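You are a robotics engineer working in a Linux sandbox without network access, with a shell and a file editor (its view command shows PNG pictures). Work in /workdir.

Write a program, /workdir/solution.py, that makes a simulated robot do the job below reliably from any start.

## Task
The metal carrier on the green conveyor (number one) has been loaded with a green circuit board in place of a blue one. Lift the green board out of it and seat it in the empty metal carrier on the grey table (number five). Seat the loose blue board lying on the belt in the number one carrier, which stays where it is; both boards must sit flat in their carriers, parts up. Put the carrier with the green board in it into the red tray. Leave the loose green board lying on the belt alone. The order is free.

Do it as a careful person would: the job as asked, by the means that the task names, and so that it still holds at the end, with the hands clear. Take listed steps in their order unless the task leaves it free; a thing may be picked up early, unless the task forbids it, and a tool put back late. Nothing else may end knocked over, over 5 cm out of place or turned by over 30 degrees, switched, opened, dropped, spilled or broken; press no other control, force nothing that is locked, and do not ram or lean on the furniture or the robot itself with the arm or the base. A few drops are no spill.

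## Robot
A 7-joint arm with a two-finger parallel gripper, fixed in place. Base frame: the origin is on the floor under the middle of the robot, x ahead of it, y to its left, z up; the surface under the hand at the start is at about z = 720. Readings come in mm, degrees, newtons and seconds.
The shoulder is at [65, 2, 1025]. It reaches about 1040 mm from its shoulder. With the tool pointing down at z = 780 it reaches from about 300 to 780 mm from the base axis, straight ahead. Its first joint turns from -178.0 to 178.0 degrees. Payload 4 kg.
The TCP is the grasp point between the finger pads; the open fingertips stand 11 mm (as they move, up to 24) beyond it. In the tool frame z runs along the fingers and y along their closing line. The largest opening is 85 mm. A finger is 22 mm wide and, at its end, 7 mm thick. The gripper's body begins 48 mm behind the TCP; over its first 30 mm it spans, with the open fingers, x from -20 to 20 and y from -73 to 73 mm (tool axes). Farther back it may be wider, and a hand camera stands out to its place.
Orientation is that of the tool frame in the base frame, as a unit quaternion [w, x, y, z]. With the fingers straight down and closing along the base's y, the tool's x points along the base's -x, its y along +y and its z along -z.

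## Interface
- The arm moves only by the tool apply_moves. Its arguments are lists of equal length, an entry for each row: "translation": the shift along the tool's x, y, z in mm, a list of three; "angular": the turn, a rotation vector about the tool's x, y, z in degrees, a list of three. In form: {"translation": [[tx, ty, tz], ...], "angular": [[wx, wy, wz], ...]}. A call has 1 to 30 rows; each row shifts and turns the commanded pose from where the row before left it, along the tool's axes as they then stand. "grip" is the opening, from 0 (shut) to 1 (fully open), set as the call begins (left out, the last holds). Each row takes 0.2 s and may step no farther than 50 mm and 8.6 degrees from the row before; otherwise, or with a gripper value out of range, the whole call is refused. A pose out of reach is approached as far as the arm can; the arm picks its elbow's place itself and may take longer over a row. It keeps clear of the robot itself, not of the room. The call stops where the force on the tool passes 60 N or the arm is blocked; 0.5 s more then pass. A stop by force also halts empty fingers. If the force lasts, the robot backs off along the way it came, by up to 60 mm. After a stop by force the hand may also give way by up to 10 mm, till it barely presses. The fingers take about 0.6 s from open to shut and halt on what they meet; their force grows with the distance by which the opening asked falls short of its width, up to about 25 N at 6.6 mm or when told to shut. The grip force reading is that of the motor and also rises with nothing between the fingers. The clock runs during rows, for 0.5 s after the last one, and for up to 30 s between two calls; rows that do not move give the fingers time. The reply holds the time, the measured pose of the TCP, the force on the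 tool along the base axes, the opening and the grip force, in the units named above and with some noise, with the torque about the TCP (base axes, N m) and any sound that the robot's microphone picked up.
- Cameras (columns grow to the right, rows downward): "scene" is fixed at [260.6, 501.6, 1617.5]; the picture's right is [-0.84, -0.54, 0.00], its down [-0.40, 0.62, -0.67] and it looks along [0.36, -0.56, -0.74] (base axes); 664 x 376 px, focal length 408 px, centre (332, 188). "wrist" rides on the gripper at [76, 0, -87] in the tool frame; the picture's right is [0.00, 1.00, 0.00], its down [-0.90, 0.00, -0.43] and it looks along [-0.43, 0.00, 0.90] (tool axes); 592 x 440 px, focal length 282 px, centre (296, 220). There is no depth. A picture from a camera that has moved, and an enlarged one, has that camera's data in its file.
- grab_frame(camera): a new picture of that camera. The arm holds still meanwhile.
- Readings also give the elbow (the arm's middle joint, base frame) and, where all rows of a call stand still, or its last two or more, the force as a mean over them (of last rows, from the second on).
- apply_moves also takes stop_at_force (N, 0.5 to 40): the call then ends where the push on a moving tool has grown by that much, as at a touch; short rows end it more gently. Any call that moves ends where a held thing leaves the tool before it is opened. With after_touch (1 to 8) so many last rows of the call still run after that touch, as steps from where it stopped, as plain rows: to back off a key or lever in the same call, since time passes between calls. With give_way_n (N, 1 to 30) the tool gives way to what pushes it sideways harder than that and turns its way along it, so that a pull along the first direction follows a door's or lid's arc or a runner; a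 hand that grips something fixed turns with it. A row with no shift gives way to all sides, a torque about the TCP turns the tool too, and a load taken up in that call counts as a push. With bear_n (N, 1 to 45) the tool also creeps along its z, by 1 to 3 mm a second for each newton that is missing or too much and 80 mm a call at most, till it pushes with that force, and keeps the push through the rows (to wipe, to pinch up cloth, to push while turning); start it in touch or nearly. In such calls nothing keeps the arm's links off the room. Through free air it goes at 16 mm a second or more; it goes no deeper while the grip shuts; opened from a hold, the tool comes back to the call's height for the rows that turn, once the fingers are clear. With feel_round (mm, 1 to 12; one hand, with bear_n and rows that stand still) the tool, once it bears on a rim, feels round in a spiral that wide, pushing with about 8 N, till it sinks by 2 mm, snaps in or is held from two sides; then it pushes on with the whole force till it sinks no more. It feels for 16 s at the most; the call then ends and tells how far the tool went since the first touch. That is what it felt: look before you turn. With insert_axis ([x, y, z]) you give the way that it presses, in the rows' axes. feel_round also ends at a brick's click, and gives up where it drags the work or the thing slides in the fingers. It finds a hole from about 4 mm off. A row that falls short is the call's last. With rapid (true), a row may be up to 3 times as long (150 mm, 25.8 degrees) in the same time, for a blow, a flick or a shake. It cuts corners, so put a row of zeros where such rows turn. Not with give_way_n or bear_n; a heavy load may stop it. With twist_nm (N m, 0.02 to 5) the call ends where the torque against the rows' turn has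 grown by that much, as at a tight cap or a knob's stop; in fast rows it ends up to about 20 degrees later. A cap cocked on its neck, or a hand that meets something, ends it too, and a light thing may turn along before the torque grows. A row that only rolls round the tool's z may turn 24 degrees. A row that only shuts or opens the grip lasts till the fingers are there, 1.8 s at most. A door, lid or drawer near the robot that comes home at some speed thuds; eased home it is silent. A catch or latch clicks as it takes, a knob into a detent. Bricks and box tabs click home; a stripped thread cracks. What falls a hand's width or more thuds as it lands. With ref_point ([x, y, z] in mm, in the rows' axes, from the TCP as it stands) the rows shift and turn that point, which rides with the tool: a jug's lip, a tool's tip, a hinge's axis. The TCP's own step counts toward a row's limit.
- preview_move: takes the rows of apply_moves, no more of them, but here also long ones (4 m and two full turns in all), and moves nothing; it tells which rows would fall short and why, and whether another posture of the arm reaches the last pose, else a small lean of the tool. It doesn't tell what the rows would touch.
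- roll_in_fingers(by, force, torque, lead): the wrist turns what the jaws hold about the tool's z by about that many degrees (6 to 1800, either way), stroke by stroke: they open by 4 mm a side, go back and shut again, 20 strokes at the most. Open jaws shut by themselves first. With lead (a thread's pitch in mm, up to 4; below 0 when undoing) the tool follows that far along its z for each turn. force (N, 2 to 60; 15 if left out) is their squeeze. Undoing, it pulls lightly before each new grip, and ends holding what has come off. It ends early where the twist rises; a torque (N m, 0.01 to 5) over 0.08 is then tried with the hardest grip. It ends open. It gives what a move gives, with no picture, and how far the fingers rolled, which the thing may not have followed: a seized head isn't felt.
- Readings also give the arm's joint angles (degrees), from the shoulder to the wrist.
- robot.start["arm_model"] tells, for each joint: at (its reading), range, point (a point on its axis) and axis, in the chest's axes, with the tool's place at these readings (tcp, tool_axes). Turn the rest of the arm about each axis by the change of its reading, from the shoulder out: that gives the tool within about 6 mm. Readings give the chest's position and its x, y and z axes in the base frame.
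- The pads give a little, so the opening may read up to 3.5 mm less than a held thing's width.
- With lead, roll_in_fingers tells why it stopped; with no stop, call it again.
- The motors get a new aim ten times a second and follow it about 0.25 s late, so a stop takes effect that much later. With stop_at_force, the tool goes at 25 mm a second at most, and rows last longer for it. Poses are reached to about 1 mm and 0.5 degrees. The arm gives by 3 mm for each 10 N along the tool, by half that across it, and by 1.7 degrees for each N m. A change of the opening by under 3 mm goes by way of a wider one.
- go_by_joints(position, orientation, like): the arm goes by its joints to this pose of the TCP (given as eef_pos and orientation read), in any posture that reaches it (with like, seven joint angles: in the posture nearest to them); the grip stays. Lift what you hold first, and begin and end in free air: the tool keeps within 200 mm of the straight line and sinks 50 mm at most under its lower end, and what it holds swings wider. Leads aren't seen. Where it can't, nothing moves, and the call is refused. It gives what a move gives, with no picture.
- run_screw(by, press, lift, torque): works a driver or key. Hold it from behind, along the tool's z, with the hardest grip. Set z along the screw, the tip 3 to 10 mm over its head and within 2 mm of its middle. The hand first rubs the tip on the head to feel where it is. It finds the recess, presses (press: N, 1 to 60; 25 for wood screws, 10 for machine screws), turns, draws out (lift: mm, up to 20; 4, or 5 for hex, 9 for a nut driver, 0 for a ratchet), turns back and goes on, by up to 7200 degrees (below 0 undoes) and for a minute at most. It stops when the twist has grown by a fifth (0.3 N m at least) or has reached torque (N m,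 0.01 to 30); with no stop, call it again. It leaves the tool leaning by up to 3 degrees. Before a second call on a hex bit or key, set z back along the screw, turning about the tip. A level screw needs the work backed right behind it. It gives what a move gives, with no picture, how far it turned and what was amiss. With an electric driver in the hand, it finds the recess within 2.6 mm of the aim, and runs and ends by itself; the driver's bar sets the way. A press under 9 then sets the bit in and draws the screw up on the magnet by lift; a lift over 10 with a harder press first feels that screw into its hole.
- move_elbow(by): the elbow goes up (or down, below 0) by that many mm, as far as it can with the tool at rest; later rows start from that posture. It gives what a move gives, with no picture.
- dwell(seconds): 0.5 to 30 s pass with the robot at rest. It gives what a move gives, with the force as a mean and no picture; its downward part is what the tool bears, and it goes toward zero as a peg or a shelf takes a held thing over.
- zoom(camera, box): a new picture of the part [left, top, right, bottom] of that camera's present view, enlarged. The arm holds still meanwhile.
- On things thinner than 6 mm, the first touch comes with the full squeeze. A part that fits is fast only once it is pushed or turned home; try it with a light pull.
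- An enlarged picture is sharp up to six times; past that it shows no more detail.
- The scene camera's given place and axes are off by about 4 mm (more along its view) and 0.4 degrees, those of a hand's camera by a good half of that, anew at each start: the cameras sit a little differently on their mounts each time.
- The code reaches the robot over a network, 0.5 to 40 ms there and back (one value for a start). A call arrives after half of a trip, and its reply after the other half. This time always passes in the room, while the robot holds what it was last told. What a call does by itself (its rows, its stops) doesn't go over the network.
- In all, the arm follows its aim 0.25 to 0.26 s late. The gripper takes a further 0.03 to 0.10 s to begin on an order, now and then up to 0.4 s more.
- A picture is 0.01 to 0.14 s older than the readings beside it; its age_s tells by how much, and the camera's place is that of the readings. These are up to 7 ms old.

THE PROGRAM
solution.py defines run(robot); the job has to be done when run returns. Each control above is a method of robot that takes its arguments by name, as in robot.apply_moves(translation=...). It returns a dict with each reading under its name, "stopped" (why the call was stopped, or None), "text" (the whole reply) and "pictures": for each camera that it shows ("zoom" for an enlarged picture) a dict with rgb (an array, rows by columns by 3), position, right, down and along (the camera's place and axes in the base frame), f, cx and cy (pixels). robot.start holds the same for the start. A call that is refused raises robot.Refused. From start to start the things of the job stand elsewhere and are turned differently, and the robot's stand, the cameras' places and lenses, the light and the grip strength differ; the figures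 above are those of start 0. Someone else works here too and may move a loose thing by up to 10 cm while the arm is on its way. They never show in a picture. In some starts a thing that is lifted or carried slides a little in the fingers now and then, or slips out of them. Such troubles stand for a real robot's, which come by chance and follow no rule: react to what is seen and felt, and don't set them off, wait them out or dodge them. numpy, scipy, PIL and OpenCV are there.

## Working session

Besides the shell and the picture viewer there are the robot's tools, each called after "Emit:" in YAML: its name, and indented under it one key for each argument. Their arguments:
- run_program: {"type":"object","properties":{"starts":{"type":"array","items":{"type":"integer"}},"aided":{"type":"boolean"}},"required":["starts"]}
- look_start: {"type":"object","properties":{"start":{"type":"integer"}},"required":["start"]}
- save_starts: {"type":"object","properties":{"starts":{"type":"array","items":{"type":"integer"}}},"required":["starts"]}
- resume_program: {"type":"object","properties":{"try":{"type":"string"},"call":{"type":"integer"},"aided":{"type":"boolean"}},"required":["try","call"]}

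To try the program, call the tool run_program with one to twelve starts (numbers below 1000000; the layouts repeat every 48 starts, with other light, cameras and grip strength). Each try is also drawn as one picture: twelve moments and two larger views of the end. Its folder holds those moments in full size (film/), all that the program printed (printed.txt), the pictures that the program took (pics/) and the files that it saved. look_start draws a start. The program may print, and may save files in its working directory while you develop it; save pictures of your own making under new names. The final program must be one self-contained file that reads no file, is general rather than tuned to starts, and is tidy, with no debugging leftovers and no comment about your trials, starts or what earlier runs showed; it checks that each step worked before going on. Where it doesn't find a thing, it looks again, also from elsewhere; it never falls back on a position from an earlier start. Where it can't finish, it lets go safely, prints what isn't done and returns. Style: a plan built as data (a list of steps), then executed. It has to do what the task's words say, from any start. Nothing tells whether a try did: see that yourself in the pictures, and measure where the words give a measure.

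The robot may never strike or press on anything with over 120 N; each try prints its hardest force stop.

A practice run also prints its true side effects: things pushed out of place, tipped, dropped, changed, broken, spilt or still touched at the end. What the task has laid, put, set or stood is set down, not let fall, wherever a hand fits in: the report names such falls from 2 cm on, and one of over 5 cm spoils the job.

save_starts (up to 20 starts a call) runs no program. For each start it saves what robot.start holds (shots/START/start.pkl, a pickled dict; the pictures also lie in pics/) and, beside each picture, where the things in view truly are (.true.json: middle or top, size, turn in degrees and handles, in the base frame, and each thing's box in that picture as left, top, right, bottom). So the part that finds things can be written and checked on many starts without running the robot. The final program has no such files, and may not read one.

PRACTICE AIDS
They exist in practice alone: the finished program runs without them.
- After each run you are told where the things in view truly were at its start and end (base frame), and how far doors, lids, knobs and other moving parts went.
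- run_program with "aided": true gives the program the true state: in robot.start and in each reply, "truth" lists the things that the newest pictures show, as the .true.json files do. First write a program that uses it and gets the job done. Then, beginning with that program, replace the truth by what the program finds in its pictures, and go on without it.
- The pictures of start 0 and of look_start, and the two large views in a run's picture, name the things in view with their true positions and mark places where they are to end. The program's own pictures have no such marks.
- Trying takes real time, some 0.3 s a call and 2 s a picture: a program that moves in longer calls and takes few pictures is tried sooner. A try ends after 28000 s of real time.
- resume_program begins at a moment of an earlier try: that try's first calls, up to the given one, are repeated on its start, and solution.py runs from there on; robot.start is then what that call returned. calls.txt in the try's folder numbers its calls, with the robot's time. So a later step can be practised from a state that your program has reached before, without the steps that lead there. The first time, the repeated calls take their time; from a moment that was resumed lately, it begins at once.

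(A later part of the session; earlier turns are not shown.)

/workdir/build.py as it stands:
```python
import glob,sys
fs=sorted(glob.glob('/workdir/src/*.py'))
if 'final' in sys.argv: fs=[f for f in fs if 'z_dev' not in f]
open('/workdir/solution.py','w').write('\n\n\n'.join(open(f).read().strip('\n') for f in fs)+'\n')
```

```bash
cd /workdir && cat src/f_arm.py src/g_layout.py
```

```text
# ---------------------------------------------------------------- moving


    """The step did not work, and may be tried anew."""


class Lost(Exception):
    """The step cannot be done."""


def raised(pose, height):
    return shift(z=height) @ pose


def leg(start, goal, pace, reach=True):
    """Poses from start to goal, easing in and out. The hand turns by way of its outward heading."""
    swing = off_radial(goal) - off_radial(start) + wrap(angle_of(wrist_of(goal)) - angle_of(wrist_of(start)))
    if abs(swing) > 270:
        swing = wrap(swing)
    unswung = goal.copy()
    unswung[:3, :3] = (turn(z=-swing) @ goal)[:3, :3]
    turning = np.hypot(swing, np.linalg.norm(twist(inv(start) @ unswung)))
    length = max(np.linalg.norm((goal - start)[:3, 3]) / pace, turning / min(7.5, 2 + pace / 5))
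    rows = int(np.ceil(1.57 * length - 1e-6))
    poses = []
    for share in (1 - np.cos(np.linspace(0, np.pi, rows + 1)[1:])) / 2:
        pose = between(start, unswung, share)
        pose[:3, :3] = (turn(z=share * swing) @ pose)[:3, :3]
        poses.append(within_reach(pose) if reach else pose)
    return poses


Stance = namedtuple('Stance', 'joints tool jacobian elbow')


class Chain:
    """Foresees how the joints follow the hand: they turn as little as they can at each step."""

    def __init__(self, start):
        self.model = start['arm_model']
        self.chest = framed(start['chest position'], start['chest axes'])

    def stance(self, joints):
        link, points, axes = self.chest, [], []
        for angle, point, axis in zip(np.subtract(joints, self.model['at']), self.model['point'], self.model['axis']):
            points.append(put(link, point))
            axes.append(link[:3, :3] @ axis)
            link = link @ shift(*point) @ turn(*np.multiply(axis, angle)) @ shift(*np.negative(point))
        tool = link @ framed(self.model['tcp'], self.model['tool_axes'])
        jacobian = np.hstack([np.cross(axes, tool[:3, 3] - points) / 1000, axes]).T
        return Stance(np.array(joints), tool, jacobian, points[3][2])

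    def step(self, stance, tool):
        error = np.r_[np.degrees((tool - stance.tool)[:3, 3] / 1000), twist(tool @ inv(stance.tool))]
        damped = stance.jacobian @ stance.jacobian.T + 1e-5 * np.eye(6)
        return self.stance(stance.joints + stance.jacobian.T @ np.linalg.solve(damped, error))

    def comfort(self, stance, poses=()):
        """1 or more if the joints keep off their ends, the wrist stays bent and the elbow high along the poses."""
        stances = list(itertools.accumulate(poses, self.step, initial=stance))
        joints = np.array([each.joints for each in stances])
        room = np.array(self.model['range'])[:, 1] - np.abs(joints)
        return min(1.25, np.delete(room, 3, axis=1).min() / 15, joints[:, 5].min() / 22,
                   (min(each.elbow for each in stances) - 1000) / 50)

    def swivels(self, stance, sense):
        """Stances with the hand at rest and the elbow ever higher (sense 1) or lower (sense -1)."""
        rest = stance.tool
        for _ in range(14):
            free = 10 * np.linalg.svd(stance.jacobian)[2][-1]
            stance = max((self.step(self.stance(stance.joints + way), rest) for way in (free, -free)),
                         key=lambda each: sense * each.elbow)
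            yield stance


class Arm:
    """The robot's controls, in poses of the base frame. tool is the measured pose, aim the commanded one."""

    def __init__(self, robot):
        self.robot, self.chain = robot, Chain(robot.start)
        self.note(robot.start)
        self.aim = self.tool

    def note(self, reply):
        self.tool = shift(*reply['eef_pos'])
        self.tool[:3, :3] = Rotation.from_quat(np.roll(reply['orientation'], -1)).as_matrix()
        self.opening, self.joints, self.stopped = reply['grip_width'], reply['joint angles'], reply['stopped']
        self.burden = -reply['contact_force'][2]

    def follow(self, poses, **options):
        """A row to each pose in turn, till something stops the arm."""
        self.stopped = None
        while poses and not self.stopped:
            last, rows = self.aim, []
            while poses and len(rows) < 30:
                row = inv(last) @ poses[0]
                excess = max(np.linalg.norm(row[:3, 3]) / 48, np.linalg.norm(twist(row)) / 8.3)
                if excess > 1:
                    row = between(np.eye(4), row, 1 / np.ceil(excess))
                else:
                    poses = poses[1:]
                rows.append(row)
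                last = last @ row
            self.note(self.robot.apply_moves(translation=[row[:3, 3].tolist() for row in rows],
                                             angular=[twist(row).tolist() for row in rows], **options))
            miss = np.linalg.norm((self.tool - last)[:3, 3])
            self.aim = self.tool if self.stopped or miss > 2.5 else between(last, self.tool, 0.3)
            if not self.stopped and miss > 25:
                self.stopped = 'the arm fell short'

    def set_elbow(self, poses):
        """Raise or lower the elbow where that lets the arm follow the poses in more comfort."""
        for _ in range(2):
            now = self.chain.stance(self.joints)
            comfort = self.chain.comfort(now, poses)
            if comfort >= 1:
                return
            merit, rise = max((self.chain.comfort(other, poses) - abs(other.elbow - now.elbow) / 2000,
                               other.elbow - now.elbow)
                              for sense in (1, -1) for other in self.chain.swivels(now, sense))
            if merit < comfort + 0.15:
                return
            self.note(self.robot.move_elbow(by=float(rise)))

    def grip(self, opening):
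        self.note(self.robot.apply_moves(translation=[[0, 0, 0]] * 3, angular=[[0, 0, 0]] * 3,
                                         grip=float(np.clip(opening / WIDEST, 0, 1))))

    def swing_to(self, tool):
        """Go by the joints, into the posture with the elbow up and a little to the left."""
        like = [35 + angle_of(tool[:2, 3]), 20, 60, 90, -20, 80, 20]
        orientation = np.roll(Rotation.from_matrix(tool[:3, :3]).as_quat(), 1)
        self.note(self.robot.go_by_joints(position=tool[:3, 3].tolist(), orientation=orientation.tolist(),
                                          like=[float(angle) for angle in like]))
        self.aim = self.tool


# ---------------------------------------------------------------- ways to hold the parts

Grip = namedtuple('Grip', 'tool width merit')
SPREAD, SLACK, EASED = 14, 8, 3.3


def pinch(x, y, z, heading, lean, width, merit):
    """A grip about a point of a part, with the fingertips' lowest edge at the point's height."""
    sine, cosine = np.sin(np.radians(lean)), np.cos(np.radians(lean))
    ahead = np.sign(lean) * (FINGER_HALF * cosine - 3) if abs(lean) > 15 else 0
    place = flat(x, y, z + FINGER_HALF * abs(sine), heading) @ shift(ahead)
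    return Grip(place @ aimed(0, lean) @ shift(z=-fingertip(width)), width, merit)


BY_ROWS = [pinch(0.5, y, 3.1, heading, lean, 54, 1 - abs(y) / 70 - abs(lean - 25) / 100)
           for heading in (-90, 90) for lean in range(20, 50, 5) for y in (0, -11, 11, -21, 21)]
BY_END = [pinch(-4.2, 40.1, 3.4, heading, lean, 6, 0.8 - abs(lean - 25) / 100)
          for heading in (0, 180) for lean in (-40, -30, -20, -10, 0, 10, *range(20, 55, 5))]
BY_ONE_ROW = [pinch(x, y, 3.4, heading, lean, 6, 0.6 - abs(lean - 25) / 100)
              for heading in (-90, 90) for lean in (-20, -5, 10, 25, 35, 45)
              for x, y in ((24.5, -17), (24.5, 1.5), (24.5, 26), (-23.5, -19.5), (-23.5, 3.6))]
BY_ROW_ENDS = [pinch(x, y, 2.0, heading, lean, width, 0.5 - abs(lean - 30) / 100)
               for x, y, width, heading, lean in (
                   (-24.5, -0.2, 71, 0, 30), (-22.5, -0.2, 71, 0, 35), (-21, -0.2, 71, 0, 45), (27, 2, 70, 0, 30),
                   (26, 2, 70, 180, 40), (24.5, 2, 70, 180, 45), (24, 2, 70, 180, 50), (-24, -0.2, 71, 180, 30))]
ANY_BOARD_GRIP = BY_ROWS + BY_END + BY_ONE_ROW + BY_ROW_ENDS
BY_EDGES = [pinch(0, y, 2, heading, lean, 62, 1 - abs(y) / 70 - abs(lean - 10) / 100)
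            for heading in (-90, 90) for lean in (-20, -5, 10, 25, 40) for y in (0, -12, 12, -25, 25)]
ON_BACK = [pinch(0, y, 11, heading, lean, 0, 1 - abs(y) / 40 - lean / 100)
           for heading in range(0, 360, 45) for lean in (0, 15, 30) for y in (0, -20, 20)]
FOR_TURNING = [pinch(0, -30 * side, 2, 90 * side, 55, 62, 1.0) for side in (-1, 1)]
BY_WALLS = [pinch(0, y, 6, heading, lean, 68, (1 - abs(y) / 50 - abs(lean) / 150) * (1 if lean >= 0 else 0.4))
            for heading in (-90, 90) for lean in (-25, -12, 0, 12, 25) for y in (0, -15, 15, -28, 28)]
BY_ONE_WALL = [pinch(x, y, 8, heading, lean, 2, 0.5 - abs(y) / 150 - lean / 150)
               for heading in (-90, 90) for lean in (0, 25) for x in (-33, 33) for y in (0, -18, 18)]




# ---------------------------------------------------------------- where the things lie, and the room they leave

Thing = namedtuple('Thing', 'label model colour surfaces rests grips', defaults=[()])
THINGS = {'one': Thing('carrier one', CARRIER, None, (BELT,), (0,)),
          'five': Thing('carrier five', CARRIER, None, (TABLE,), (0,), BY_WALLS + BY_ONE_WALL),
          'tray': Thing('the red tray', TRAY, None, (TABLE,), (0,)),
          'green': Thing('the green board', BOARD, 'green', (TABLE, BELT), (PINS, SEAT), ANY_BOARD_GRIP),
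          'blue': Thing('the blue board', BOARD, 'blue', (BELT, TABLE), (PINS, SEAT), ANY_BOARD_GRIP),
          'spare': Thing('the loose green board', BOARD, 'green', (BELT,), (PINS,)),
          'green back': Thing('the overturned green board', BACK, 'green', (TABLE, BELT), (0, 15, 30), BY_EDGES),
          'blue back': Thing('the overturned blue board', BACK, 'blue', (BELT, TABLE), (0, 15, 30), BY_EDGES)}
DUE = {'five': 'green', 'one': 'blue'}
OTHER_SIDE = {'green': 'green back', 'green back': 'green', 'blue': 'blue back', 'blue back': 'blue'}
SPOTS = {TABLE: ((-150, -125, -100), range(-700, -120, 25)), BELT: ((215, 235, 255, 275), range(-600, 250, 25))}
FARTHEST_SPOT = {TABLE: 500, BELT: 270}

Target = namedtuple('Target', 'pose merit')
Goal = namedtuple('Goal', 'targets into outlook', defaults=(None, None))
Choice = namedtuple('Choice', 'score grip target')


def margin(points, blocks):
    """1 where the points are well clear of the blocks, 0 where they all but touch."""
    return max(0.0, clearance(points, blocks, 12) - 2) / 10


class Layout:
    """The cell's frame, the poses of the things in it, and poses of the hand that have given trouble."""

    def __init__(self, cell, poses, shunned=()):
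        self.cell, self.poses, self.shunned = cell, poses, list(shunned)

    def surface_under(self, pose):
        return BELT if (inv(self.cell) @ pose)[0, 3] > 70 else TABLE

    def to_bank(self, pose, surface):
        """The shift across the cell that brings a pose well over a surface."""
        x = (inv(self.cell) @ pose)[0, 3]
        return shift(*(self.cell[:3, 0] * (np.clip(x, *BANKS[surface]) - x)))

    def in_tray(self, pose):
        return 'tray' in self.poses and (np.abs((inv(self.poses['tray']) @ pose)[:2, 3]) < (70, 50)).all()

    def rest_under(self, name, pose):
        """The level at which the thing would lie flat, at or near this pose."""
        floor = self.surface_under(pose) + TRAY_FLOOR * (name != 'tray' and self.in_tray(pose))
        return min((floor + rest for rest in THINGS[name].rests), key=lambda level: abs(level - pose[2, 3]))

    def lies_flat(self, name, pose, within=1.4):
        return np.abs(put(pose, underside(THINGS[name].model))[:, 2] - self.rest_under(name, pose)).max() < within

    def stack(self, name):
        """The thing, with the board or carrier that lies right on or under it."""
        def bears(carrier, board):
            place = (inv(self.poses[carrier]) @ self.poses[board])[:3, 3]
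            return carrier in DUE and THINGS[board].colour and (np.abs(place - SEAT * UP) < (42, 58, 17)).all()

        return [other for other in self.poses if other == name or bears(name, other) or bears(other, name)]

    def is_burdened(self, carrier):
        """Whether a board lies or leans on the carrier."""
        block = blocks_at(self.poses[carrier], [(0, 0, *CARRIER.size[:2], 0, 60)])
        return any(clearance(put(pose, skin([underside(BOARD)])), block, 1) < 1
                   for name, pose in self.poses.items() if THINGS[name].colour)

    def blocks(self, *skip):
        things = [blocks_at(pose, solid(THINGS[name].model)) for name, pose in self.poses.items() if name not in skip]
        return np.vstack([blocks_at(self.cell, FURNITURE), *things])

    def way_out(self, name, room):
        """The least free shift on the level that gives a loose board this much room from the furniture."""
        points, blocks = put(raised(self.poses[name], 8), skin([underside(BOARD)], 3)), self.blocks(name)
        loose = THINGS[name].model is BOARD and len(self.stack(name)) == 1 and tilt_of(self.poses[name]) < 5
        if not loose or clearance(points, blocks_at(self.cell, FURNITURE), room) >= room:
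            return shift()
        ways = (shift(*put(turn(z=angle), (length, 0, 0))) for length in range(5, 60, 5) for angle in range(0, 360, 45))
        return next((way for way in ways if clearance(put(way, points), blocks, room + 2) >= room + 2), shift())

    def ease(self, tool, opening, blocks):
        """From 0 to 1, how much room arm and hand have in a pose."""
        arm = arm_ease(tool)
        if arm <= 0:
            return 0.0
        hand = put(tool, hand_points(round(opening)))
        troubles = sum(apart(tool, other) < 25 and np.linalg.norm(twist(inv(tool) @ other)) < 13
                       for other in self.shunned)
        above_floor = np.clip((hand[:, 2].min() - self.surface_under(tool)) / 2, 0, 1)
        return arm * margin(hand, blocks) * above_floor * 0.75 ** troubles

    def takes(self, name, grips):
        """The grips, each as deep as a carrier under the thing allows, and rated for its room and its bite."""
        pose, blocks, rated = self.poses[name], self.blocks(*self.stack(name)), []
        bed = [block for other in self.stack(name) if other != name and other in DUE
               for block in blocks_at(self.poses[other], CARRIER_PARTS)]
        for tool, width, merit in grips:
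            tips = put(tool, np.vstack([tip_points(width + gap) for gap in (0, SPREAD / 2, SPREAD)]))
            rise = sinking(put(pose, tips), bed) if bed else 0
            bite = THINGS[name].model.size[2] - tips[:, 2].min() - rise
            closes = clearance(put(pose @ shift(z=rise), tips), blocks, 1) > 0
            tool = shift(z=rise) @ tool
            merit *= closes * np.clip((bite - 5) / 3, 0, 1) * self.ease(pose @ tool, width + SPREAD, blocks)
            rated.append(Grip(tool, width, merit))
        return rated

    def best_take(self, name, grips):
        return max(grip.merit for grip in self.takes(name, grips))

    def presses(self, name):
        """Ways to press on an overturned board with shut fingers, rated for their room."""
        pose, blocks = self.poses[name], self.blocks(name)
        return [grip._replace(merit=grip.merit * self.ease(pose @ grip.tool, 0, blocks)) for grip in ON_BACK]

    def choose(self, name, grips, goal):
        """The grip and target that leave most room, also for what is to follow."""
        model, grips = THINGS[name].model, sorted(grips, key=lambda grip: -grip.merit)
        blocks = self.blocks(goal.into, *(self.stack(name) if model is CARRIER else [name]))
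        shape, best = skin([outline(model)]), Choice(0.0, None, None)
        for target in sorted(goal.targets, key=lambda target: -target.merit):
            if grips[0].merit * target.merit <= best.score:
                break
            merit, here = target.merit * margin(put(target.pose, shape), blocks), best
            for grip in grips:
                if grip.merit * merit <= here.score:
                    break
                score = grip.merit * merit * self.ease(target.pose @ grip.tool, grip.width + SLACK, blocks)
                if score > here.score:
                    here = Choice(score, grip, target.pose)
            if goal.outlook and here is not best:
                outlook = goal.outlook(Layout(self.cell, {**self.poses, name: target.pose}, self.shunned))
                here = here._replace(score=here.score * outlook)
            if here.score > best.score:
                best = here
        return best

    def seats(self, board):
        carrier = next(carrier for carrier in DUE if DUE[carrier] == board)
        return Goal([Target(self.poses[carrier] @ flat(0, 0, SEAT, yaw), 1.0) for yaw in (0, 180)], carrier)

    def tray_places(self, _):
        lengthwise = itertools.product((0, -10, 10), (0, -4, 4), (90, 80, 100, 70, 110))
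        crosswise = itertools.product((0, -12, 12, -22, 22), [0], [0])
        return Goal([Target(self.poses['tray'] @ flat(x, y, TRAY_FLOOR, yaw + flip),
                            1 - (abs(x) + abs(y) + abs(yaw - 90) / 5) / 200)
                     for x, y, yaw in (*lengthwise, *crosswise) for flip in (0, 180)])

    def free_spots(self, name):
        """Places on the surface under a thing, the nearer and the less turned the better."""
        thing, pose = THINGS[name], self.poses[name]
        surface = self.surface_under(pose) if thing.model is BOARD else TABLE
        spots = [self.cell @ flat(x, y, surface + thing.rests[0], yaw)
                 for x, y, yaw in itertools.product(*SPOTS[surface], range(0, 360, 15))]
        reach = FARTHEST_SPOT[surface] + min(apart(spot, pose) for spot in spots)
        return Goal([Target(spot, np.exp(-(apart(spot, pose) + abs(wrap(yaw_of(spot) - yaw_of(pose)))) / 900))
                     for spot in spots if apart(spot, pose) < reach and not self.in_tray(spot)])

    def handy_spots(self, name, least=0.0):
        """Free spots, rated by how handy the thing would lie there; those not over a least value do not count."""
        def outlook(layout):
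            handiness = layout.handiness(name)
            return handiness if handiness > least else 0.0

        return self.free_spots(name)._replace(outlook=outlook)

    def slides(self, name):
        """Poses to which an overturned board can be slid, rated by the room that there is to take it."""
        pose, blocks, shape = self.poses[name], self.blocks(name), skin([underside(BOARD) * 0.9 + 9 * UP], 3)
        spots = [shift(*put(turn(z=yaw_of(pose)), (x, y, 0))) @ pose
                 for x, y in itertools.product((0, -7, 7, -15, 15, -30, 30, -45, 45, -60, 60), repeat=2)]
        return Goal([Target(spot, 1 - apart(spot, pose) / 200) for spot in spots
                     if clearance(put(between(pose, spot, 0.5), shape), blocks, 1) > 0],
                    outlook=lambda layout: layout.best_take(name, BY_EDGES))

    def upended(self, name):
        """Poses in which an overturned board stands on one end, past upright, with room to tip over."""
        pose, blocks, shape, targets = self.poses[name], self.blocks(name), skin([underside(BOARD)]), []
        for end, swing, along in itertools.product((0, 180), range(-135, 181, 45), (-20, -47)):
            foot = flat(*pose[:2, 3], self.surface_under(pose), yaw_of(pose) + end + swing) @ shift(y=along)
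            room = margin(put(foot @ shift(y=47), shape), blocks)
            targets.append(Target(foot @ turn(x=-112) @ flat(0, -47, -11, end), room * (1 - abs(swing) / 450)))
        return Goal(targets)

    def handiness(self, name):
        """From 0 to 1, how well a board can be seated or turned back where it lies, or a carrier loaded and lifted."""
        if THINGS[name].model is BACK:
            return self.choose(name, self.takes(name, FOR_TURNING), self.upended(name)).score
        if name in DUE:
            return self.handiness(DUE[name]) * self.best_take(name, BY_WALLS)
        return self.choose(name, self.takes(name, BY_ROWS), self.seats(name)).score
```

```bash
cd /workdir && cat src/h_job.py
```

```text
# ---------------------------------------------------------------- the robot at work

STATIONS = {TABLE: [(-45, -400), (-45, -200), (-45, -600), (-140, -300), (-140, -550)],
            BELT: [(190, -450), (190, -100), (190, 150), (150, -280), (190, -620)]}
STATION_HEIGHT, STATION_LEAN = {TABLE: 1110.0, BELT: 1160.0}, {TABLE: 5.0, BELT: EYE_TILT}
AGREED, HANDY, CAUGHT = 0.55, 0.4, 5.0


class Mover:
    """Moves the hand and its load about the cell."""

    def __init__(self, robot):
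        self.robot, self.arm = robot, Arm(robot)
        self.poses = {}
        self.layout = Layout(None, self.poses)
        self.loaded, self.astray = set(), set()
        self.held, self.grip = None, None
        self.cramped, self.inspected = False, False

    def face(self, name):
        """What a thing is known by in a picture: a loaded carrier by its board."""
        return DUE[name] if name in self.loaded else name

    def note(self, name, pose):
        self.poses[name] = pose
        for carrier in self.loaded:
            if name == carrier:
                self.poses[DUE[carrier]] = pose @ shift(z=SEAT)
            elif name == DUE[carrier]:
                self.poses[carrier] = pose @ shift(z=-SEAT)

    def load(self):
        """The corners of each thing that the hand holds, in the tool frame."""
        return [put(inv(self.arm.tool) @ self.poses[name], outline(THINGS[name].model))
                for name in {self.held, self.face(self.held)} if name]

    def body(self):
        hand = hand_points(round(min(self.arm.opening, WIDEST)))
        return np.vstack([hand, skin(self.load())]) if self.held else hand

    def obstacles(self):
        return np.vstack([self.layout.blocks(self.held, self.face(self.held)), blocks_at(self.layout.cell, LOW_AIR)])

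    def run_through(self, poses, **options):
        """Follow the poses. Tells whether a touch ended a guarded move; any other stop ends the step."""
        self.inspected = False
        self.arm.follow(poses, **options)
        if self.held:
            self.note(self.held, self.arm.tool @ inv(self.grip.tool))
            if 'left the tool' in (self.arm.stopped or '') or self.arm.opening < self.grip.width - 6:
                self.dropped()
        if self.arm.stopped and not options:
            self.layout.shunned.append(poses[-1])
            self.cramped = True
            raise Again(self.arm.stopped)
        return bool(self.arm.stopped)

    def dropped(self):
        name, pose, self.held = self.held, self.poses[self.held], None
        self.astray.add(name)
        self.note(name, flat(*pose[:2, 3], self.layout.surface_under(pose) + THINGS[name].rests[0], yaw_of(pose)))
        self.arm.follow(leg(self.arm.aim, raised(self.arm.aim, 30), 6, reach=False))
        self.arm.grip(WIDEST)
        raise Again(f'{THINGS[name].label} slipped out of the fingers')

    def corners(self, start, goal):
        """The ends, over the start and over the goal, of the lowest free way between them."""
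        body, blocks, routes = self.body(), self.obstacles(), []
        for height in min(start[2, 3], goal[2, 3]) + np.arange(0, 380, 10):
            corners = [raised(pose, max(0, height - pose[2, 3])) for pose in (start, goal)]
            way = [within_reach(corners[0])] + leg(*corners, 35)
            routes.append((min(clearance(put(pose, body), blocks, 18) for pose in way), -height, corners))
            if routes[-1][0] >= 18:
                break
        room, _, corners = max(routes, key=lambda route: route[:2])
        if room < 2:
            raise Again('no free way for the hand')
        return corners

    def go(self, goal):
        """Up, across and down to the goal. A load goes straight over the gap between belt and table."""
        stops, surface = [self.arm.aim], self.layout.surface_under(goal)
        if self.held and surface != self.layout.surface_under(self.arm.aim):
            stops += self.corners(stops[0], self.layout.to_bank(self.poses[self.held], surface) @ stops[0])
        stops += [*self.corners(stops[-1], goal), goal]
        poses = [pose for a, b in zip(stops, stops[1:]) for pose in leg(a, b, 35)] + [within_reach(goal)]
        self.arm.set_elbow(poses)
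        self.run_through(poses)

    def settle(self, goal, within):
        """Short, guarded moves till the hand stands within a tolerance of the goal. False at a touch."""
        for _ in range(5):
            if self.run_through(leg(self.arm.aim, goal, 5, reach=False) or [goal], stop_at_force=5):
                return False
            if np.abs((self.arm.tool - goal)[:3, 3]).max() < within:
                break
        return True

    def feel_down(self, goal, pace):
        self.run_through(leg(self.arm.aim, goal, pace, reach=False), stop_at_force=3)

    def back_up(self, height, pace=6):
        self.run_through(leg(self.arm.aim, raised(self.arm.aim, height), pace, reach=False))

    def let_go(self, opening):
        self.held = None
        self.arm.grip(opening)
        self.back_up(35)

    def let_go_inside_rim(self):
        """Fingertips that are spread inside a carrier's rim would drag it along, so they leave it barely open."""
        self.held = None
        self.arm.grip(self.grip.width + EASED)
        self.back_up(4.5, 2.5)
        self.let_go(self.grip.width + SPREAD)


class Looker(Mover):
    """Finds and measures the things with the hand camera."""

    def __init__(self, robot):
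        super().__init__(robot)
        self.lens = robot.start['pictures']['wrist']
        self.eye = inv(self.arm.tool) @ View(self.lens).pose
        self.mount, self.calibrated = np.eye(4), False
        self.view, self.prints = self.preview(self.arm.tool), []

    def screens(self, tool, load=True):
        return [put(tool, part) for part in finger_parts(self.arm.opening) + (self.load() if load else [])]

    def preview(self, tool):
        """The camera as it would stand with the hand in a pose, to tell what it would show."""
        place = zip(('right', 'down', 'along', 'position'), (tool @ self.eye)[:3].T)
        return View({**self.lens, **dict(place)}, self.mount, self.screens(tool))

    def look(self, model=None, pose=None, border=18, load=True):
        """A new picture, enlarged on a part if one is given; the load is masked in it unless it is the subject."""
        if model is None:
            picture = self.robot.grab_frame(camera='wrist')['pictures']['wrist']
        else:
            sight = self.preview(self.arm.tool)
            pixels, size = sight.project(put(pose, outline(model))), np.array(sight.rgb.shape[1::-1])
            extent = np.ptp(pixels, axis=0) + 2 * border * sight.scale(pose)
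            half = size / 2 * np.clip((extent / size).max(), 1 / 6, 1)
            middle = np.clip((pixels.min(0) + pixels.max(0)) / 2, half, size - half)
            box = [int(round(limit)) for limit in (*(middle - half), *(middle + half))]
            picture = self.robot.zoom(camera='wrist', box=box)['pictures']['zoom']
        self.view = View(picture, self.mount, self.screens(self.arm.tool, load))
        return self.view

    def vantage(self, name, like):
        """A free pose, turned like the given one, that shows most of a thing and keeps a load low over a surface."""
        points = put(self.poses[name], THINGS[name].model.edges[::3, :3])
        sight, body, blocks, options = self.preview(like), self.body(), self.obstacles(), []
        sides = (0, -20, 20, -32, 32) if self.held else [0]
        for distance, ahead, aside in itertools.product((190, 240, 300, 380), (0, 12, 22, 28), sides):
            offset = points.mean(0) - put(sight.pose @ turn(ahead, aside), (0, 0, distance))
            tool = within_reach(shift(*offset) @ like, 340, 715)
            merit = (sight.shows(put(like @ inv(tool), points)).mean() - distance / 1500 - np.hypot(ahead, aside) / 300
                     + clearance(put(tool, body), blocks, 18) / 9)
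            if self.held:
                overhang = self.layout.to_bank(tool @ inv(self.grip.tool), self.layout.surface_under(self.poses[name]))
                merit -= apart(overhang, shift()) / 40 + tool[2, 3] / 600 + apart(tool, self.arm.tool) / 2000
            options.append((merit, tool))
        return max(options, key=lambda option: option[0])[1]

    def overhead(self, name):
        """A turn of the hand in which the camera looks straight down on a thing."""
        near = apart(self.arm.tool, self.poses[name]) < 60
        return aimed(heading_of(self.arm.tool) if near else angle_of(self.poses[name][:3, 3] - SHOULDER), EYE_TILT)

    def recognise(self, name, guess, least=AGREED):
        """Where the last picture shows the thing at or near a guess, or None."""
        thing = THINGS[name]
        agreed, pose = locate(self.view, thing.model, guess)
        if agreed < least and thing.model is BOARD:
            nearly = pose if agreed > BOARD.likely and not self.held else None
            agreed, pose = locate_by_print(self.view, self.prints)
            if agreed < least and nearly is not None:
                agreed, pose = locate_leaning(self.view, nearly)
        if agreed < least or thing.model is BACK and not is_plain(self.view, pose):
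            return None
        return pose if not thing.colour or colour_of(self.view, pose) == thing.colour else None

    def confirm(self, name, guess, least=AGREED):
        """Look closely for a thing near a guess, and note its pose if it is there."""
        model = THINGS[name].model
        self.look(model, guess)
        pose = self.recognise(name, guess, least)
        if pose is None or self.mistaken(name, pose):
            return False
        if self.layout.lies_flat(name, pose, 1.4 if self.calibrated and model is not TRAY else 9):
            place = self.view.ground(self.view.project(pose[:3, 3]), self.layout.rest_under(name, pose))
            pose = fit(self.view, model, flat(*place, yaw_of(pose)), 3, (2.4 * model.slack,))[1]
            if model is BOARD and self.view.shows(put(pose, underside(BOARD))).all():
                self.prints += print_of(self.view, pose)
        self.note(name, pose)
        return True

    def mistaken(self, name, pose):
        """Whether a green board that was seen is the other one."""
        if name == 'spare':
            return pose[2, 3] > BELT + SEAT / 2
        if name != 'green' or self.layout.surface_under(pose) == TABLE:
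            return False
        if 'green' not in self.poses:
            return pose[2, 3] < BELT + SEAT / 2
        return apart(pose, self.poses['green']) > min(200, apart(pose, self.poses.get('spare', shift())))

    def scan(self, names, surface):
        """Look for things on a surface in one wide picture. Gives the names of those that were found."""
        view, (xs, ys), found = self.look(), ZONES[surface], []

        def allowed(points):
            x, y, _ = np.moveaxis(put(inv(self.layout.cell), points), -1, 0)
            return (x > xs[0]) & (x < xs[1]) & (y > ys[0]) & (y < ys[1])

        for name in names:
            thing, options = THINGS[name], []
            for rest in thing.rests:
                middle = flat(*view.ground(view.centre * (1, 0.7), surface + rest), 0)
                options += sweep(view, thing.model, middle, 350, 180, thing.model.grain, allowed)
            guesses = [pose for score, pose in sorted(options, key=lambda option: -option[0])
                       if score > thing.model.likely and not self.mistaken(name, pose)
                       and (not thing.colour or colour_of(view, pose) == thing.colour)]
            if any(self.confirm(name, guess) for guess in guesses[:3]):
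                found.append(name)
        return found

    def search(self, names, surface, also=()):
        """Go from station to station till the things are found. Gives the names of those that were not."""
        for x, y in STATIONS[surface]:
            if names:
                like = self.arm.tool if self.held else aimed(yaw_of(self.layout.cell), STATION_LEAN[surface])
                offset = put(self.layout.cell, (x, y, STATION_HEIGHT[surface])) - (like @ self.eye)[:3, 3]
                self.go(within_reach(shift(*offset) @ like, 340, 715))
                found = self.scan([*names, *also], surface)
                names, also = ([name for name in group if name not in found] for group in (names, also))
        return names

    def hunt(self, name):
        """Look round for a thing, then everywhere; for a board, on both its sides. Gives the name of what was found."""
        last, sides = self.poses[name], [name, OTHER_SIDE[name]] if name in OTHER_SIDE else [name]
        surfaces = sorted(THINGS[name].surfaces, key=lambda surface: surface != self.layout.surface_under(last))
        around = [shift(x, y) @ last for x, y in itertools.product((0, -75, 75), repeat=2)]
        self.go(within_reach(raised(self.arm.aim, 80), 340, 715))
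        for side in sides:
            spots = around if THINGS[side].model is BOARD else []
            if self.scan([side], surfaces[0]) or any(self.confirm(side, spot) for spot in spots):
                return side
        for surface, side in itertools.product(surfaces, sides):
            if not self.search([side], surface):
                return side
        raise Lost(f'{THINGS[name].label} is nowhere to be seen')

    def find(self, name, like=None):
        """Measure a thing anew from close by, wherever it has got to."""
        name = self.face(name)
        thing = THINGS[name]
        self.go(self.vantage(name, self.overhead(name) if like is None else like))
        if self.confirm(name, self.poses[name], thing.model.sure):
            return
        if self.hunt(name) != name:
            del self.poses[name]
            self.astray.add(OTHER_SIDE[name])
            raise Again(f'{thing.label} has turned over')
        self.go(self.vantage(name, self.overhead(name) if like is None else like))
        if not self.confirm(name, self.poses[name]):
            raise Again(f'{thing.label} cannot be made out')

    def revisit(self, name, like):
        """Measure a thing anew; if it has moved, the step has to be planned anew."""
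        planned = self.poses[name]
        self.find(name, like)
        change = inv(planned) @ self.poses[name]
        if np.linalg.norm(change[:3, 3]) > 5 or np.linalg.norm(twist(change)) > 4:
            raise Again(f'{THINGS[name].label} has moved')

    def regard_load(self, border=18):
        """Measure how the held thing sits in the fingers. Tells whether it was seen."""
        name = self.face(self.held)
        self.look(THINGS[name].model, self.poses[name], border, load=False)
        for sag, pitch in itertools.product((0, 6), (0, -7, 7, -14, 14)):
            guess = raised(self.arm.tool @ turn(y=pitch) @ inv(self.arm.tool) @ self.poses[name], -sag)
            pose = self.recognise(name, guess)
            if pose is not None:
                self.note(name, pose)
                self.grip = self.grip._replace(tool=inv(self.poses[self.held]) @ self.arm.tool)
                return True
        return False

    def check_seat(self, carrier):
        """Look whether the board lies on the carrier's posts, inside its rim."""
        board = DUE[carrier]
        self.loaded.discard(carrier)
        self.find(board)
        pose = self.poses[board]
        level = self.layout.lies_flat(carrier, pose @ shift(z=-SEAT))
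        agreed, rim = fit(self.view, RIM, pose @ shift(z=-SEAT), 3 if level else 6)
        inside = (np.abs(put(inv(rim) @ pose, underside(BOARD)) - SEAT * UP) < (32.8, 48.8, 1.6)).all()
        if inside and agreed > (0.35 if level else RIM.sure):
            self.loaded.add(carrier)
            self.note(board, pose)
        return carrier in self.loaded


class Handler(Looker):
    """Picks things up and sets them down. A goal is a method of Layout that lists a thing's targets."""

    def pick(self, name, grip):
        self.arm.grip(WIDEST)
        self.revisit(name, self.poses[name] @ grip.tool)
        self.arm.grip(grip.width + SPREAD)
        near, grasp = (self.poses[name] @ shift(z=height) @ grip.tool for height in (14, 0))
        self.go(raised(near, 22))
        if not (self.settle(near, 1.5) and self.settle(grasp, 0.7)):
            self.layout.shunned.append(grasp)
            self.back_up(35)
            raise Again(f'the fingers met something on their way to {THINGS[name].label}')
        self.arm.grip(0)
        if not max(0.3, grip.width - 4) < self.arm.opening < grip.width + 2.5:
            self.layout.shunned.append(grasp)
            self.let_go(grip.width + SPREAD)
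            raise Again(f'the fingers did not close on {THINGS[name].label}')
        self.loaded = {carrier for carrier in self.loaded if DUE[carrier] != name}
        self.held, self.grip = name, Grip(inv(self.poses[name]) @ self.arm.tool, self.arm.opening, 1.0)
        self.lift_off(name)

    def lift_off(self, name):
        """Raise the held thing a little. From under an overhang it is first drawn out on the level."""
        for room in 3, 12, 20:
            low = self.layout.way_out(name, room) @ self.arm.aim
            self.run_through(leg(self.arm.aim, low, 3, reach=False), stop_at_force=5)
            self.back_up(10, 2.5)
            if self.arm.burden < CAUGHT:
                return
            self.run_through(leg(self.arm.aim, low, 2.5, reach=False))
        self.let_go(self.grip.width + SLACK)
        raise Again(f'{THINGS[name].label} is caught')

    def take(self, name, grips, goal, least=0.0):
        """Have the thing in the hand, by a grip that suits the goal. False if there is no such grip."""
        if self.held not in (None, name):
            self.park()
        if not self.held:
            choice = self.layout.choose(name, self.layout.takes(name, grips), goal(self.layout, name))
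            if choice.score <= least:
                return False
            self.pick(name, choice.grip)
        return True

    def aim(self, goal):
        """The best target for the thing as it is held; with none, the thing is put aside."""
        name = self.held
        choice = self.layout.choose(name, [self.grip], goal(self.layout, name))
        if choice.grip:
            return choice.target
        if goal is Layout.free_spots:
            raise Lost(f'no place to set {THINGS[name].label} down')
        self.park()
        raise Again(f'{THINGS[name].label} cannot be brought to its place by this grip')

    def set_down(self, target):
        self.go(raised(target @ self.grip.tool, 45))
        self.regard_load()
        goal = target @ self.grip.tool
        if self.settle(raised(goal, 40), 2.5) and self.settle(raised(goal, 10), 1.5):
            self.feel_down(raised(goal, -8), 1.5)
        if self.arm.tool[2, 3] > goal[2, 3] + 18:
            self.layout.shunned.append(goal)
            self.back_up(45)
            raise Again('something is in the way')
        self.note(self.held, shift(*(self.arm.tool - goal)[:2, 3]) @ target)
        self.let_go(self.grip.width + SLACK)

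    def park(self):
        self.set_down(self.aim(Layout.free_spots))

    def slide(self, name):
        """Draw a hemmed-in, overturned board into the open under shut fingers. False if that gains no room."""
        room = self.layout.best_take(name, BY_EDGES)
        if room > HANDY:
            return False
        choice = self.layout.choose(name, self.layout.presses(name), self.layout.slides(name))
        if choice.score <= 1.5 * room:
            return False
        press, way = self.poses[name] @ choice.grip.tool, choice.target @ inv(self.poses[name])
        self.arm.grip(0)
        self.go(raised(press, 35))
        if self.settle(raised(press, 8), 2):
            self.feel_down(raised(press, -5), 1.5)
            self.run_through(leg(self.arm.aim, way @ self.arm.aim, 4, reach=False), bear_n=4)
            self.note(name, choice.target)
        else:
            self.layout.shunned.append(press)
        self.back_up(35)
        self.arm.grip(WIDEST)
        self.find(name)
        return True

    def insert(self, carrier):
        """Line the held board up with the carrier, both seen in one picture, and lower it inside the rim."""
        board, place = self.held, inv(self.poses[carrier]) @ self.aim(Layout.seats)

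        def over(height):
            return raised(self.poses[carrier] @ place @ self.grip.tool, height)

        self.go(over(25))
        if not self.regard_load():
            self.park()
            raise Again(f'{THINGS[board].label} cannot be made out in the fingers')
        for tries_left in reversed(range(5)):
            self.settle(over(6), 1.2)
            if not self.regard_load(12):
                break
            self.view.hide([put(self.poses[board], outline(BOARD) * (1, 1, 0.14))])
            agreed, rim = locate_rim(self.view, self.poses[carrier])
            if agreed < 0.45:
                break
            self.note(carrier, rim)
            if self.arm.tool[2, 3] > over(POCKET / 2)[2, 3]:
                self.settle(over(5), 0.8)
                self.feel_down(over(-3), 0.8)
            tips = put(self.grip.tool, tip_points(round(self.grip.width)))[:, 2].min()
            sunk = over(POCKET)[2, 3] - self.arm.tool[2, 3]
            if sunk > (min(tips, POCKET) / 2 if tries_left else -1):
                return self.let_go_inside_rim()
        self.back_up(30)
        raise Again(f'{THINGS[board].label} does not go into {THINGS[carrier].label}')
```

```bash
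cd /workdir && cat src/i_plan.py
```

```text
class Job(Handler):
    """The steps of the job, each with the test of whether it is done."""

    def find_cell(self):
        for _ in range(4):
            line = find_yellow_line(self.view)
            cell = None if line is None else find_cell(self.view, line)
            if cell is not None:
                self.layout.cell, self.cramped = cell, True
                return
            step = 40 * UP if line is None else 150 * line[:3, 1]
            self.arm.swing_to(shift(*step) @ self.arm.aim)
            self.look()
        raise Lost('the emergency stop beside the yellow line is nowhere to be seen')

    def knows_cell(self):
        return self.layout.cell is not None

    def ease_arm(self):
        """Come into an easy posture, high over the table."""
        if self.arm.tool[2, 3] < 1070:
            self.arm.follow(leg(self.arm.aim, raised(self.arm.aim, 1070 - self.arm.aim[2, 3]), 20))
        along = np.clip(put(inv(self.layout.cell), SHOULDER)[1], -400, -200)
        self.arm.swing_to(self.layout.cell @ shift(-130, along, 1070) @ aimed(0, EYE_TILT if self.held else 5))
        self.run_through([])
        self.cramped = False

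    def is_at_ease(self):
        chain = self.arm.chain
        return not self.cramped and (self.inspected or chain.comfort(chain.stance(self.arm.joints)) > 0)

    def survey(self):
        missing = (self.search([name for name in ('five', 'tray') if name not in self.poses], TABLE)
                   + self.search([name for name in ('green', 'blue') if name not in self.poses], BELT, ['spare']))
        if missing:
            raise Again('not seen: ' + ', '.join(THINGS[name].label for name in missing))
        self.note('one', self.poses['green'] @ shift(z=-SEAT))

    def knows_parts(self):
        return 'one' in self.poses

    def calibrate(self):
        """Find how the camera sits on its mount, from three views of the green board."""
        sights, corners = [], underside(BOARD)
        for swing in 40, 0, -40:
            heading = angle_of(self.poses['green'][:3, 3] - SHOULDER) + swing
            self.go(self.vantage('green', aimed(heading, EYE_TILT + 5)))
            self.look(BOARD, self.poses['green'])
            pose = self.recognise('green', self.poses['green'])
            if pose is None:
                self.find('green')
                raise Again('the green board has moved')
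            sights.append((self.view.given, inv(self.view.pose) @ pose))
        rest = flat(*pose[:2, 3], BELT + SEAT, yaw_of(pose))

        def errors(values):
            seen = [put(camera @ nudge(values[:6]) @ board, corners) for camera, board in sights]
            return np.r_[np.ravel(seen - put(rest @ nudge(values[6:]), corners)), values[:6] / (5, 5, 0.7, 5, 0.7, 0.7)]

        solved = least_squares(errors, np.zeros(9))
        if np.abs(solved.fun[:-6]).max() > 1.5:
            raise Again('the views of the green board disagree')
        self.mount, self.calibrated = nudge(solved.x[:6]), True
        self.note('green', rest @ nudge(solved.x[6:]))
        self.note('one', self.poses['green'] @ shift(z=-SEAT))

    def is_calibrated(self):
        return self.calibrated

    def recover(self):
        name = self.astray.pop()
        if name not in self.loaded or not self.check_seat(name) and len(self.layout.stack(name)) == 1:
            self.find(name)

    def misses_nothing(self):
        return not self.astray

    def lay_ready(self, name):
        """Set a thing down nearby, where the next step has room."""
        handiness = self.layout.handiness(name)
        if not self.take(name, THINGS[name].grips, partial(Layout.handy_spots, least=1.5 * handiness), handiness / 5):
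            raise Lost(f'no better place for {THINGS[name].label} can be reached')
        self.set_down(self.aim(Layout.handy_spots))
        self.find(name)

    def lies_ready(self, name):
        if name in DUE and self.layout.is_burdened(name) or name in map(DUE.get, self.loaded):
            return True
        if self.held == name:
            return abs(self.grip.width - BY_ROWS[0].width) < 5
        return self.layout.handiness(name) > HANDY

    def turn_back(self, board):
        """Take an overturned board by one end, stand it past upright on the other, and let it tip over."""
        back = OTHER_SIDE[board]
        if not self.take(back, FOR_TURNING, Layout.upended, HANDY / 2):
            return self.slide(back) or self.lay_ready(back)
        self.set_down(self.aim(Layout.upended))
        pose = self.poses.pop(back)
        self.note(board, flat(*pose[:2, 3], self.layout.surface_under(pose) + PINS, yaw_of(pose)))
        self.find(board)

    def is_parts_up(self, board):
        return board in self.poses

    def seat(self, carrier):
        board = DUE[carrier]
        if set(self.layout.stack(carrier)) - {carrier, board}:
            raise Lost(f'{THINGS[carrier].label} is not empty')
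        if not self.take(board, BY_ROWS, Layout.seats):
            self.find(board)
            raise Again(f'no way to take {THINGS[board].label}')
        self.revisit(carrier, self.aim(Layout.seats) @ self.grip.tool)
        self.insert(carrier)
        if not self.check_seat(carrier):
            raise Again(f'{THINGS[board].label} does not lie flat in {THINGS[carrier].label}')

    def is_seated(self, carrier):
        return carrier in self.loaded and (carrier == 'five' or self.layout.lies_flat(carrier, self.poses[carrier]))

    def stow(self, carrier):
        if not self.take(carrier, BY_WALLS, Layout.tray_places):
            if self.take(DUE[carrier], BY_ROWS, Layout.free_spots):
                self.park()
            raise Again(f'no way to take {THINGS[carrier].label}')
        self.go(raised(self.aim(Layout.tray_places) @ self.grip.tool, 70))
        if not self.confirm('tray', self.poses['tray'], TRAY.sure):
            self.find('tray', self.arm.tool)
        self.set_down(self.aim(Layout.tray_places))
        self.check_seat(carrier)

    def is_stowed(self, carrier):
        pose = self.poses[carrier]
        return self.held != carrier and self.layout.in_tray(pose) and self.layout.lies_flat(carrier, pose)

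    def inspect(self):
        self.arm.grip(WIDEST)
        self.find('tray')
        for carrier in DUE:
            self.check_seat(carrier)
        self.inspected = True

    def is_inspected(self):
        return self.inspected

    def withdraw(self):
        """Set down what is still held, on a free spot or else right below, and raise the hand."""
        if self.held:
            with contextlib.suppress(Again, Lost):
                self.park()
        if self.held:
            self.feel_down(raised(self.arm.aim, TABLE - self.arm.aim[2, 3]), 4)
            self.let_go(self.grip.width + SLACK)
        if self.knows_cell():
            self.run_through(leg(self.arm.aim, raised(self.arm.aim, 60), 10))


# ---------------------------------------------------------------- the plan

Step = namedtuple('Step', 'name act done things tries needs optional', defaults=((), False))
CELL_FOUND, PARTS_FOUND = 'find the cell', 'find the parts'
GREEN_UP, GREEN_SEATED = 'have the green board parts up', 'seat the green board in carrier five'
BLUE_UP, BLUE_SEATED = 'have the blue board parts up', 'seat the blue board in carrier one'
STOWED = 'put carrier five into the red tray'
PLAN = [
    Step(CELL_FOUND, Job.find_cell, Job.knows_cell, [], 2),
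    Step('ease the arm', Job.ease_arm, Job.is_at_ease, [], 12, [CELL_FOUND], optional=True),
    Step(PARTS_FOUND, Job.survey, Job.knows_parts, [], 2, [CELL_FOUND]),
    Step('calibrate the hand camera', Job.calibrate, Job.is_calibrated, [], 3, [PARTS_FOUND], optional=True),
    Step('find what has slipped', Job.recover, Job.misses_nothing, [], 16, [PARTS_FOUND], optional=True),
    Step(GREEN_UP, Job.turn_back, Job.is_parts_up, ['green'], 10, [PARTS_FOUND]),
    Step('make room round carrier five', Job.lay_ready, Job.lies_ready, ['five'], 6, [GREEN_UP], optional=True),
    Step('lay the green board ready', Job.lay_ready, Job.lies_ready, ['green'], 6, [GREEN_UP], optional=True),
    Step(GREEN_SEATED, Job.seat, Job.is_seated, ['five'], 12, [GREEN_UP]),
    Step(STOWED, Job.stow, Job.is_stowed, ['five'], 10, [GREEN_SEATED]),
    Step(BLUE_UP, Job.turn_back, Job.is_parts_up, ['blue'], 10, [PARTS_FOUND]),
    Step('lay the blue board ready', Job.lay_ready, Job.lies_ready, ['blue'], 8, [BLUE_UP], optional=True),
    Step(BLUE_SEATED, Job.seat, Job.is_seated, ['one'], 12, [BLUE_UP]),
    Step('inspect the work', Job.inspect, Job.is_inspected, [], 4, [STOWED, BLUE_SEATED]),
]


def next_step(job, tries, stuck):
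    """The first step that is not done, has what it needs and is worth a try; and the steps done before it."""
    done = set()
    for step in PLAN:
        if done.issuperset(step.needs):
            if step.done(job, *step.things):
                done.add(step.name)
            elif tries[step.name] > 0 and step.name not in stuck:
                return step, done
    return None, done


def run(robot):
    job, tries, stuck = Job(robot), {step.name: step.tries for step in PLAN}, set()
    while True:
        step, done = next_step(job, tries, stuck)
        if step is None:
            break
        tries[step.name] -= 1
        print(step.name)
        try:
            step.act(job, *step.things)
            stuck.clear()
        except (Again, robot.Refused, ValueError, cv2.error) as trouble:
            print(f'  did not work: {trouble}')
        except Lost as trouble:
            print(f'  given up for now: {trouble}')
            stuck.add(step.name)
    try:
        job.withdraw()
    except (Again, Lost, robot.Refused) as trouble:
        print(f'could not clear the hand: {trouble}')
    for step in PLAN:
        if step.name not in done and not step.optional:
            print(f'NOT DONE: {step.name}')
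```

```bash
cd /workdir && awk 'length>120' src/[a-y]*.py; python3 build.py && python3 -c "import ast;ast.parse(open('solution.py').read())" && grep -c '_i2' solution.py
```

```text
0
```

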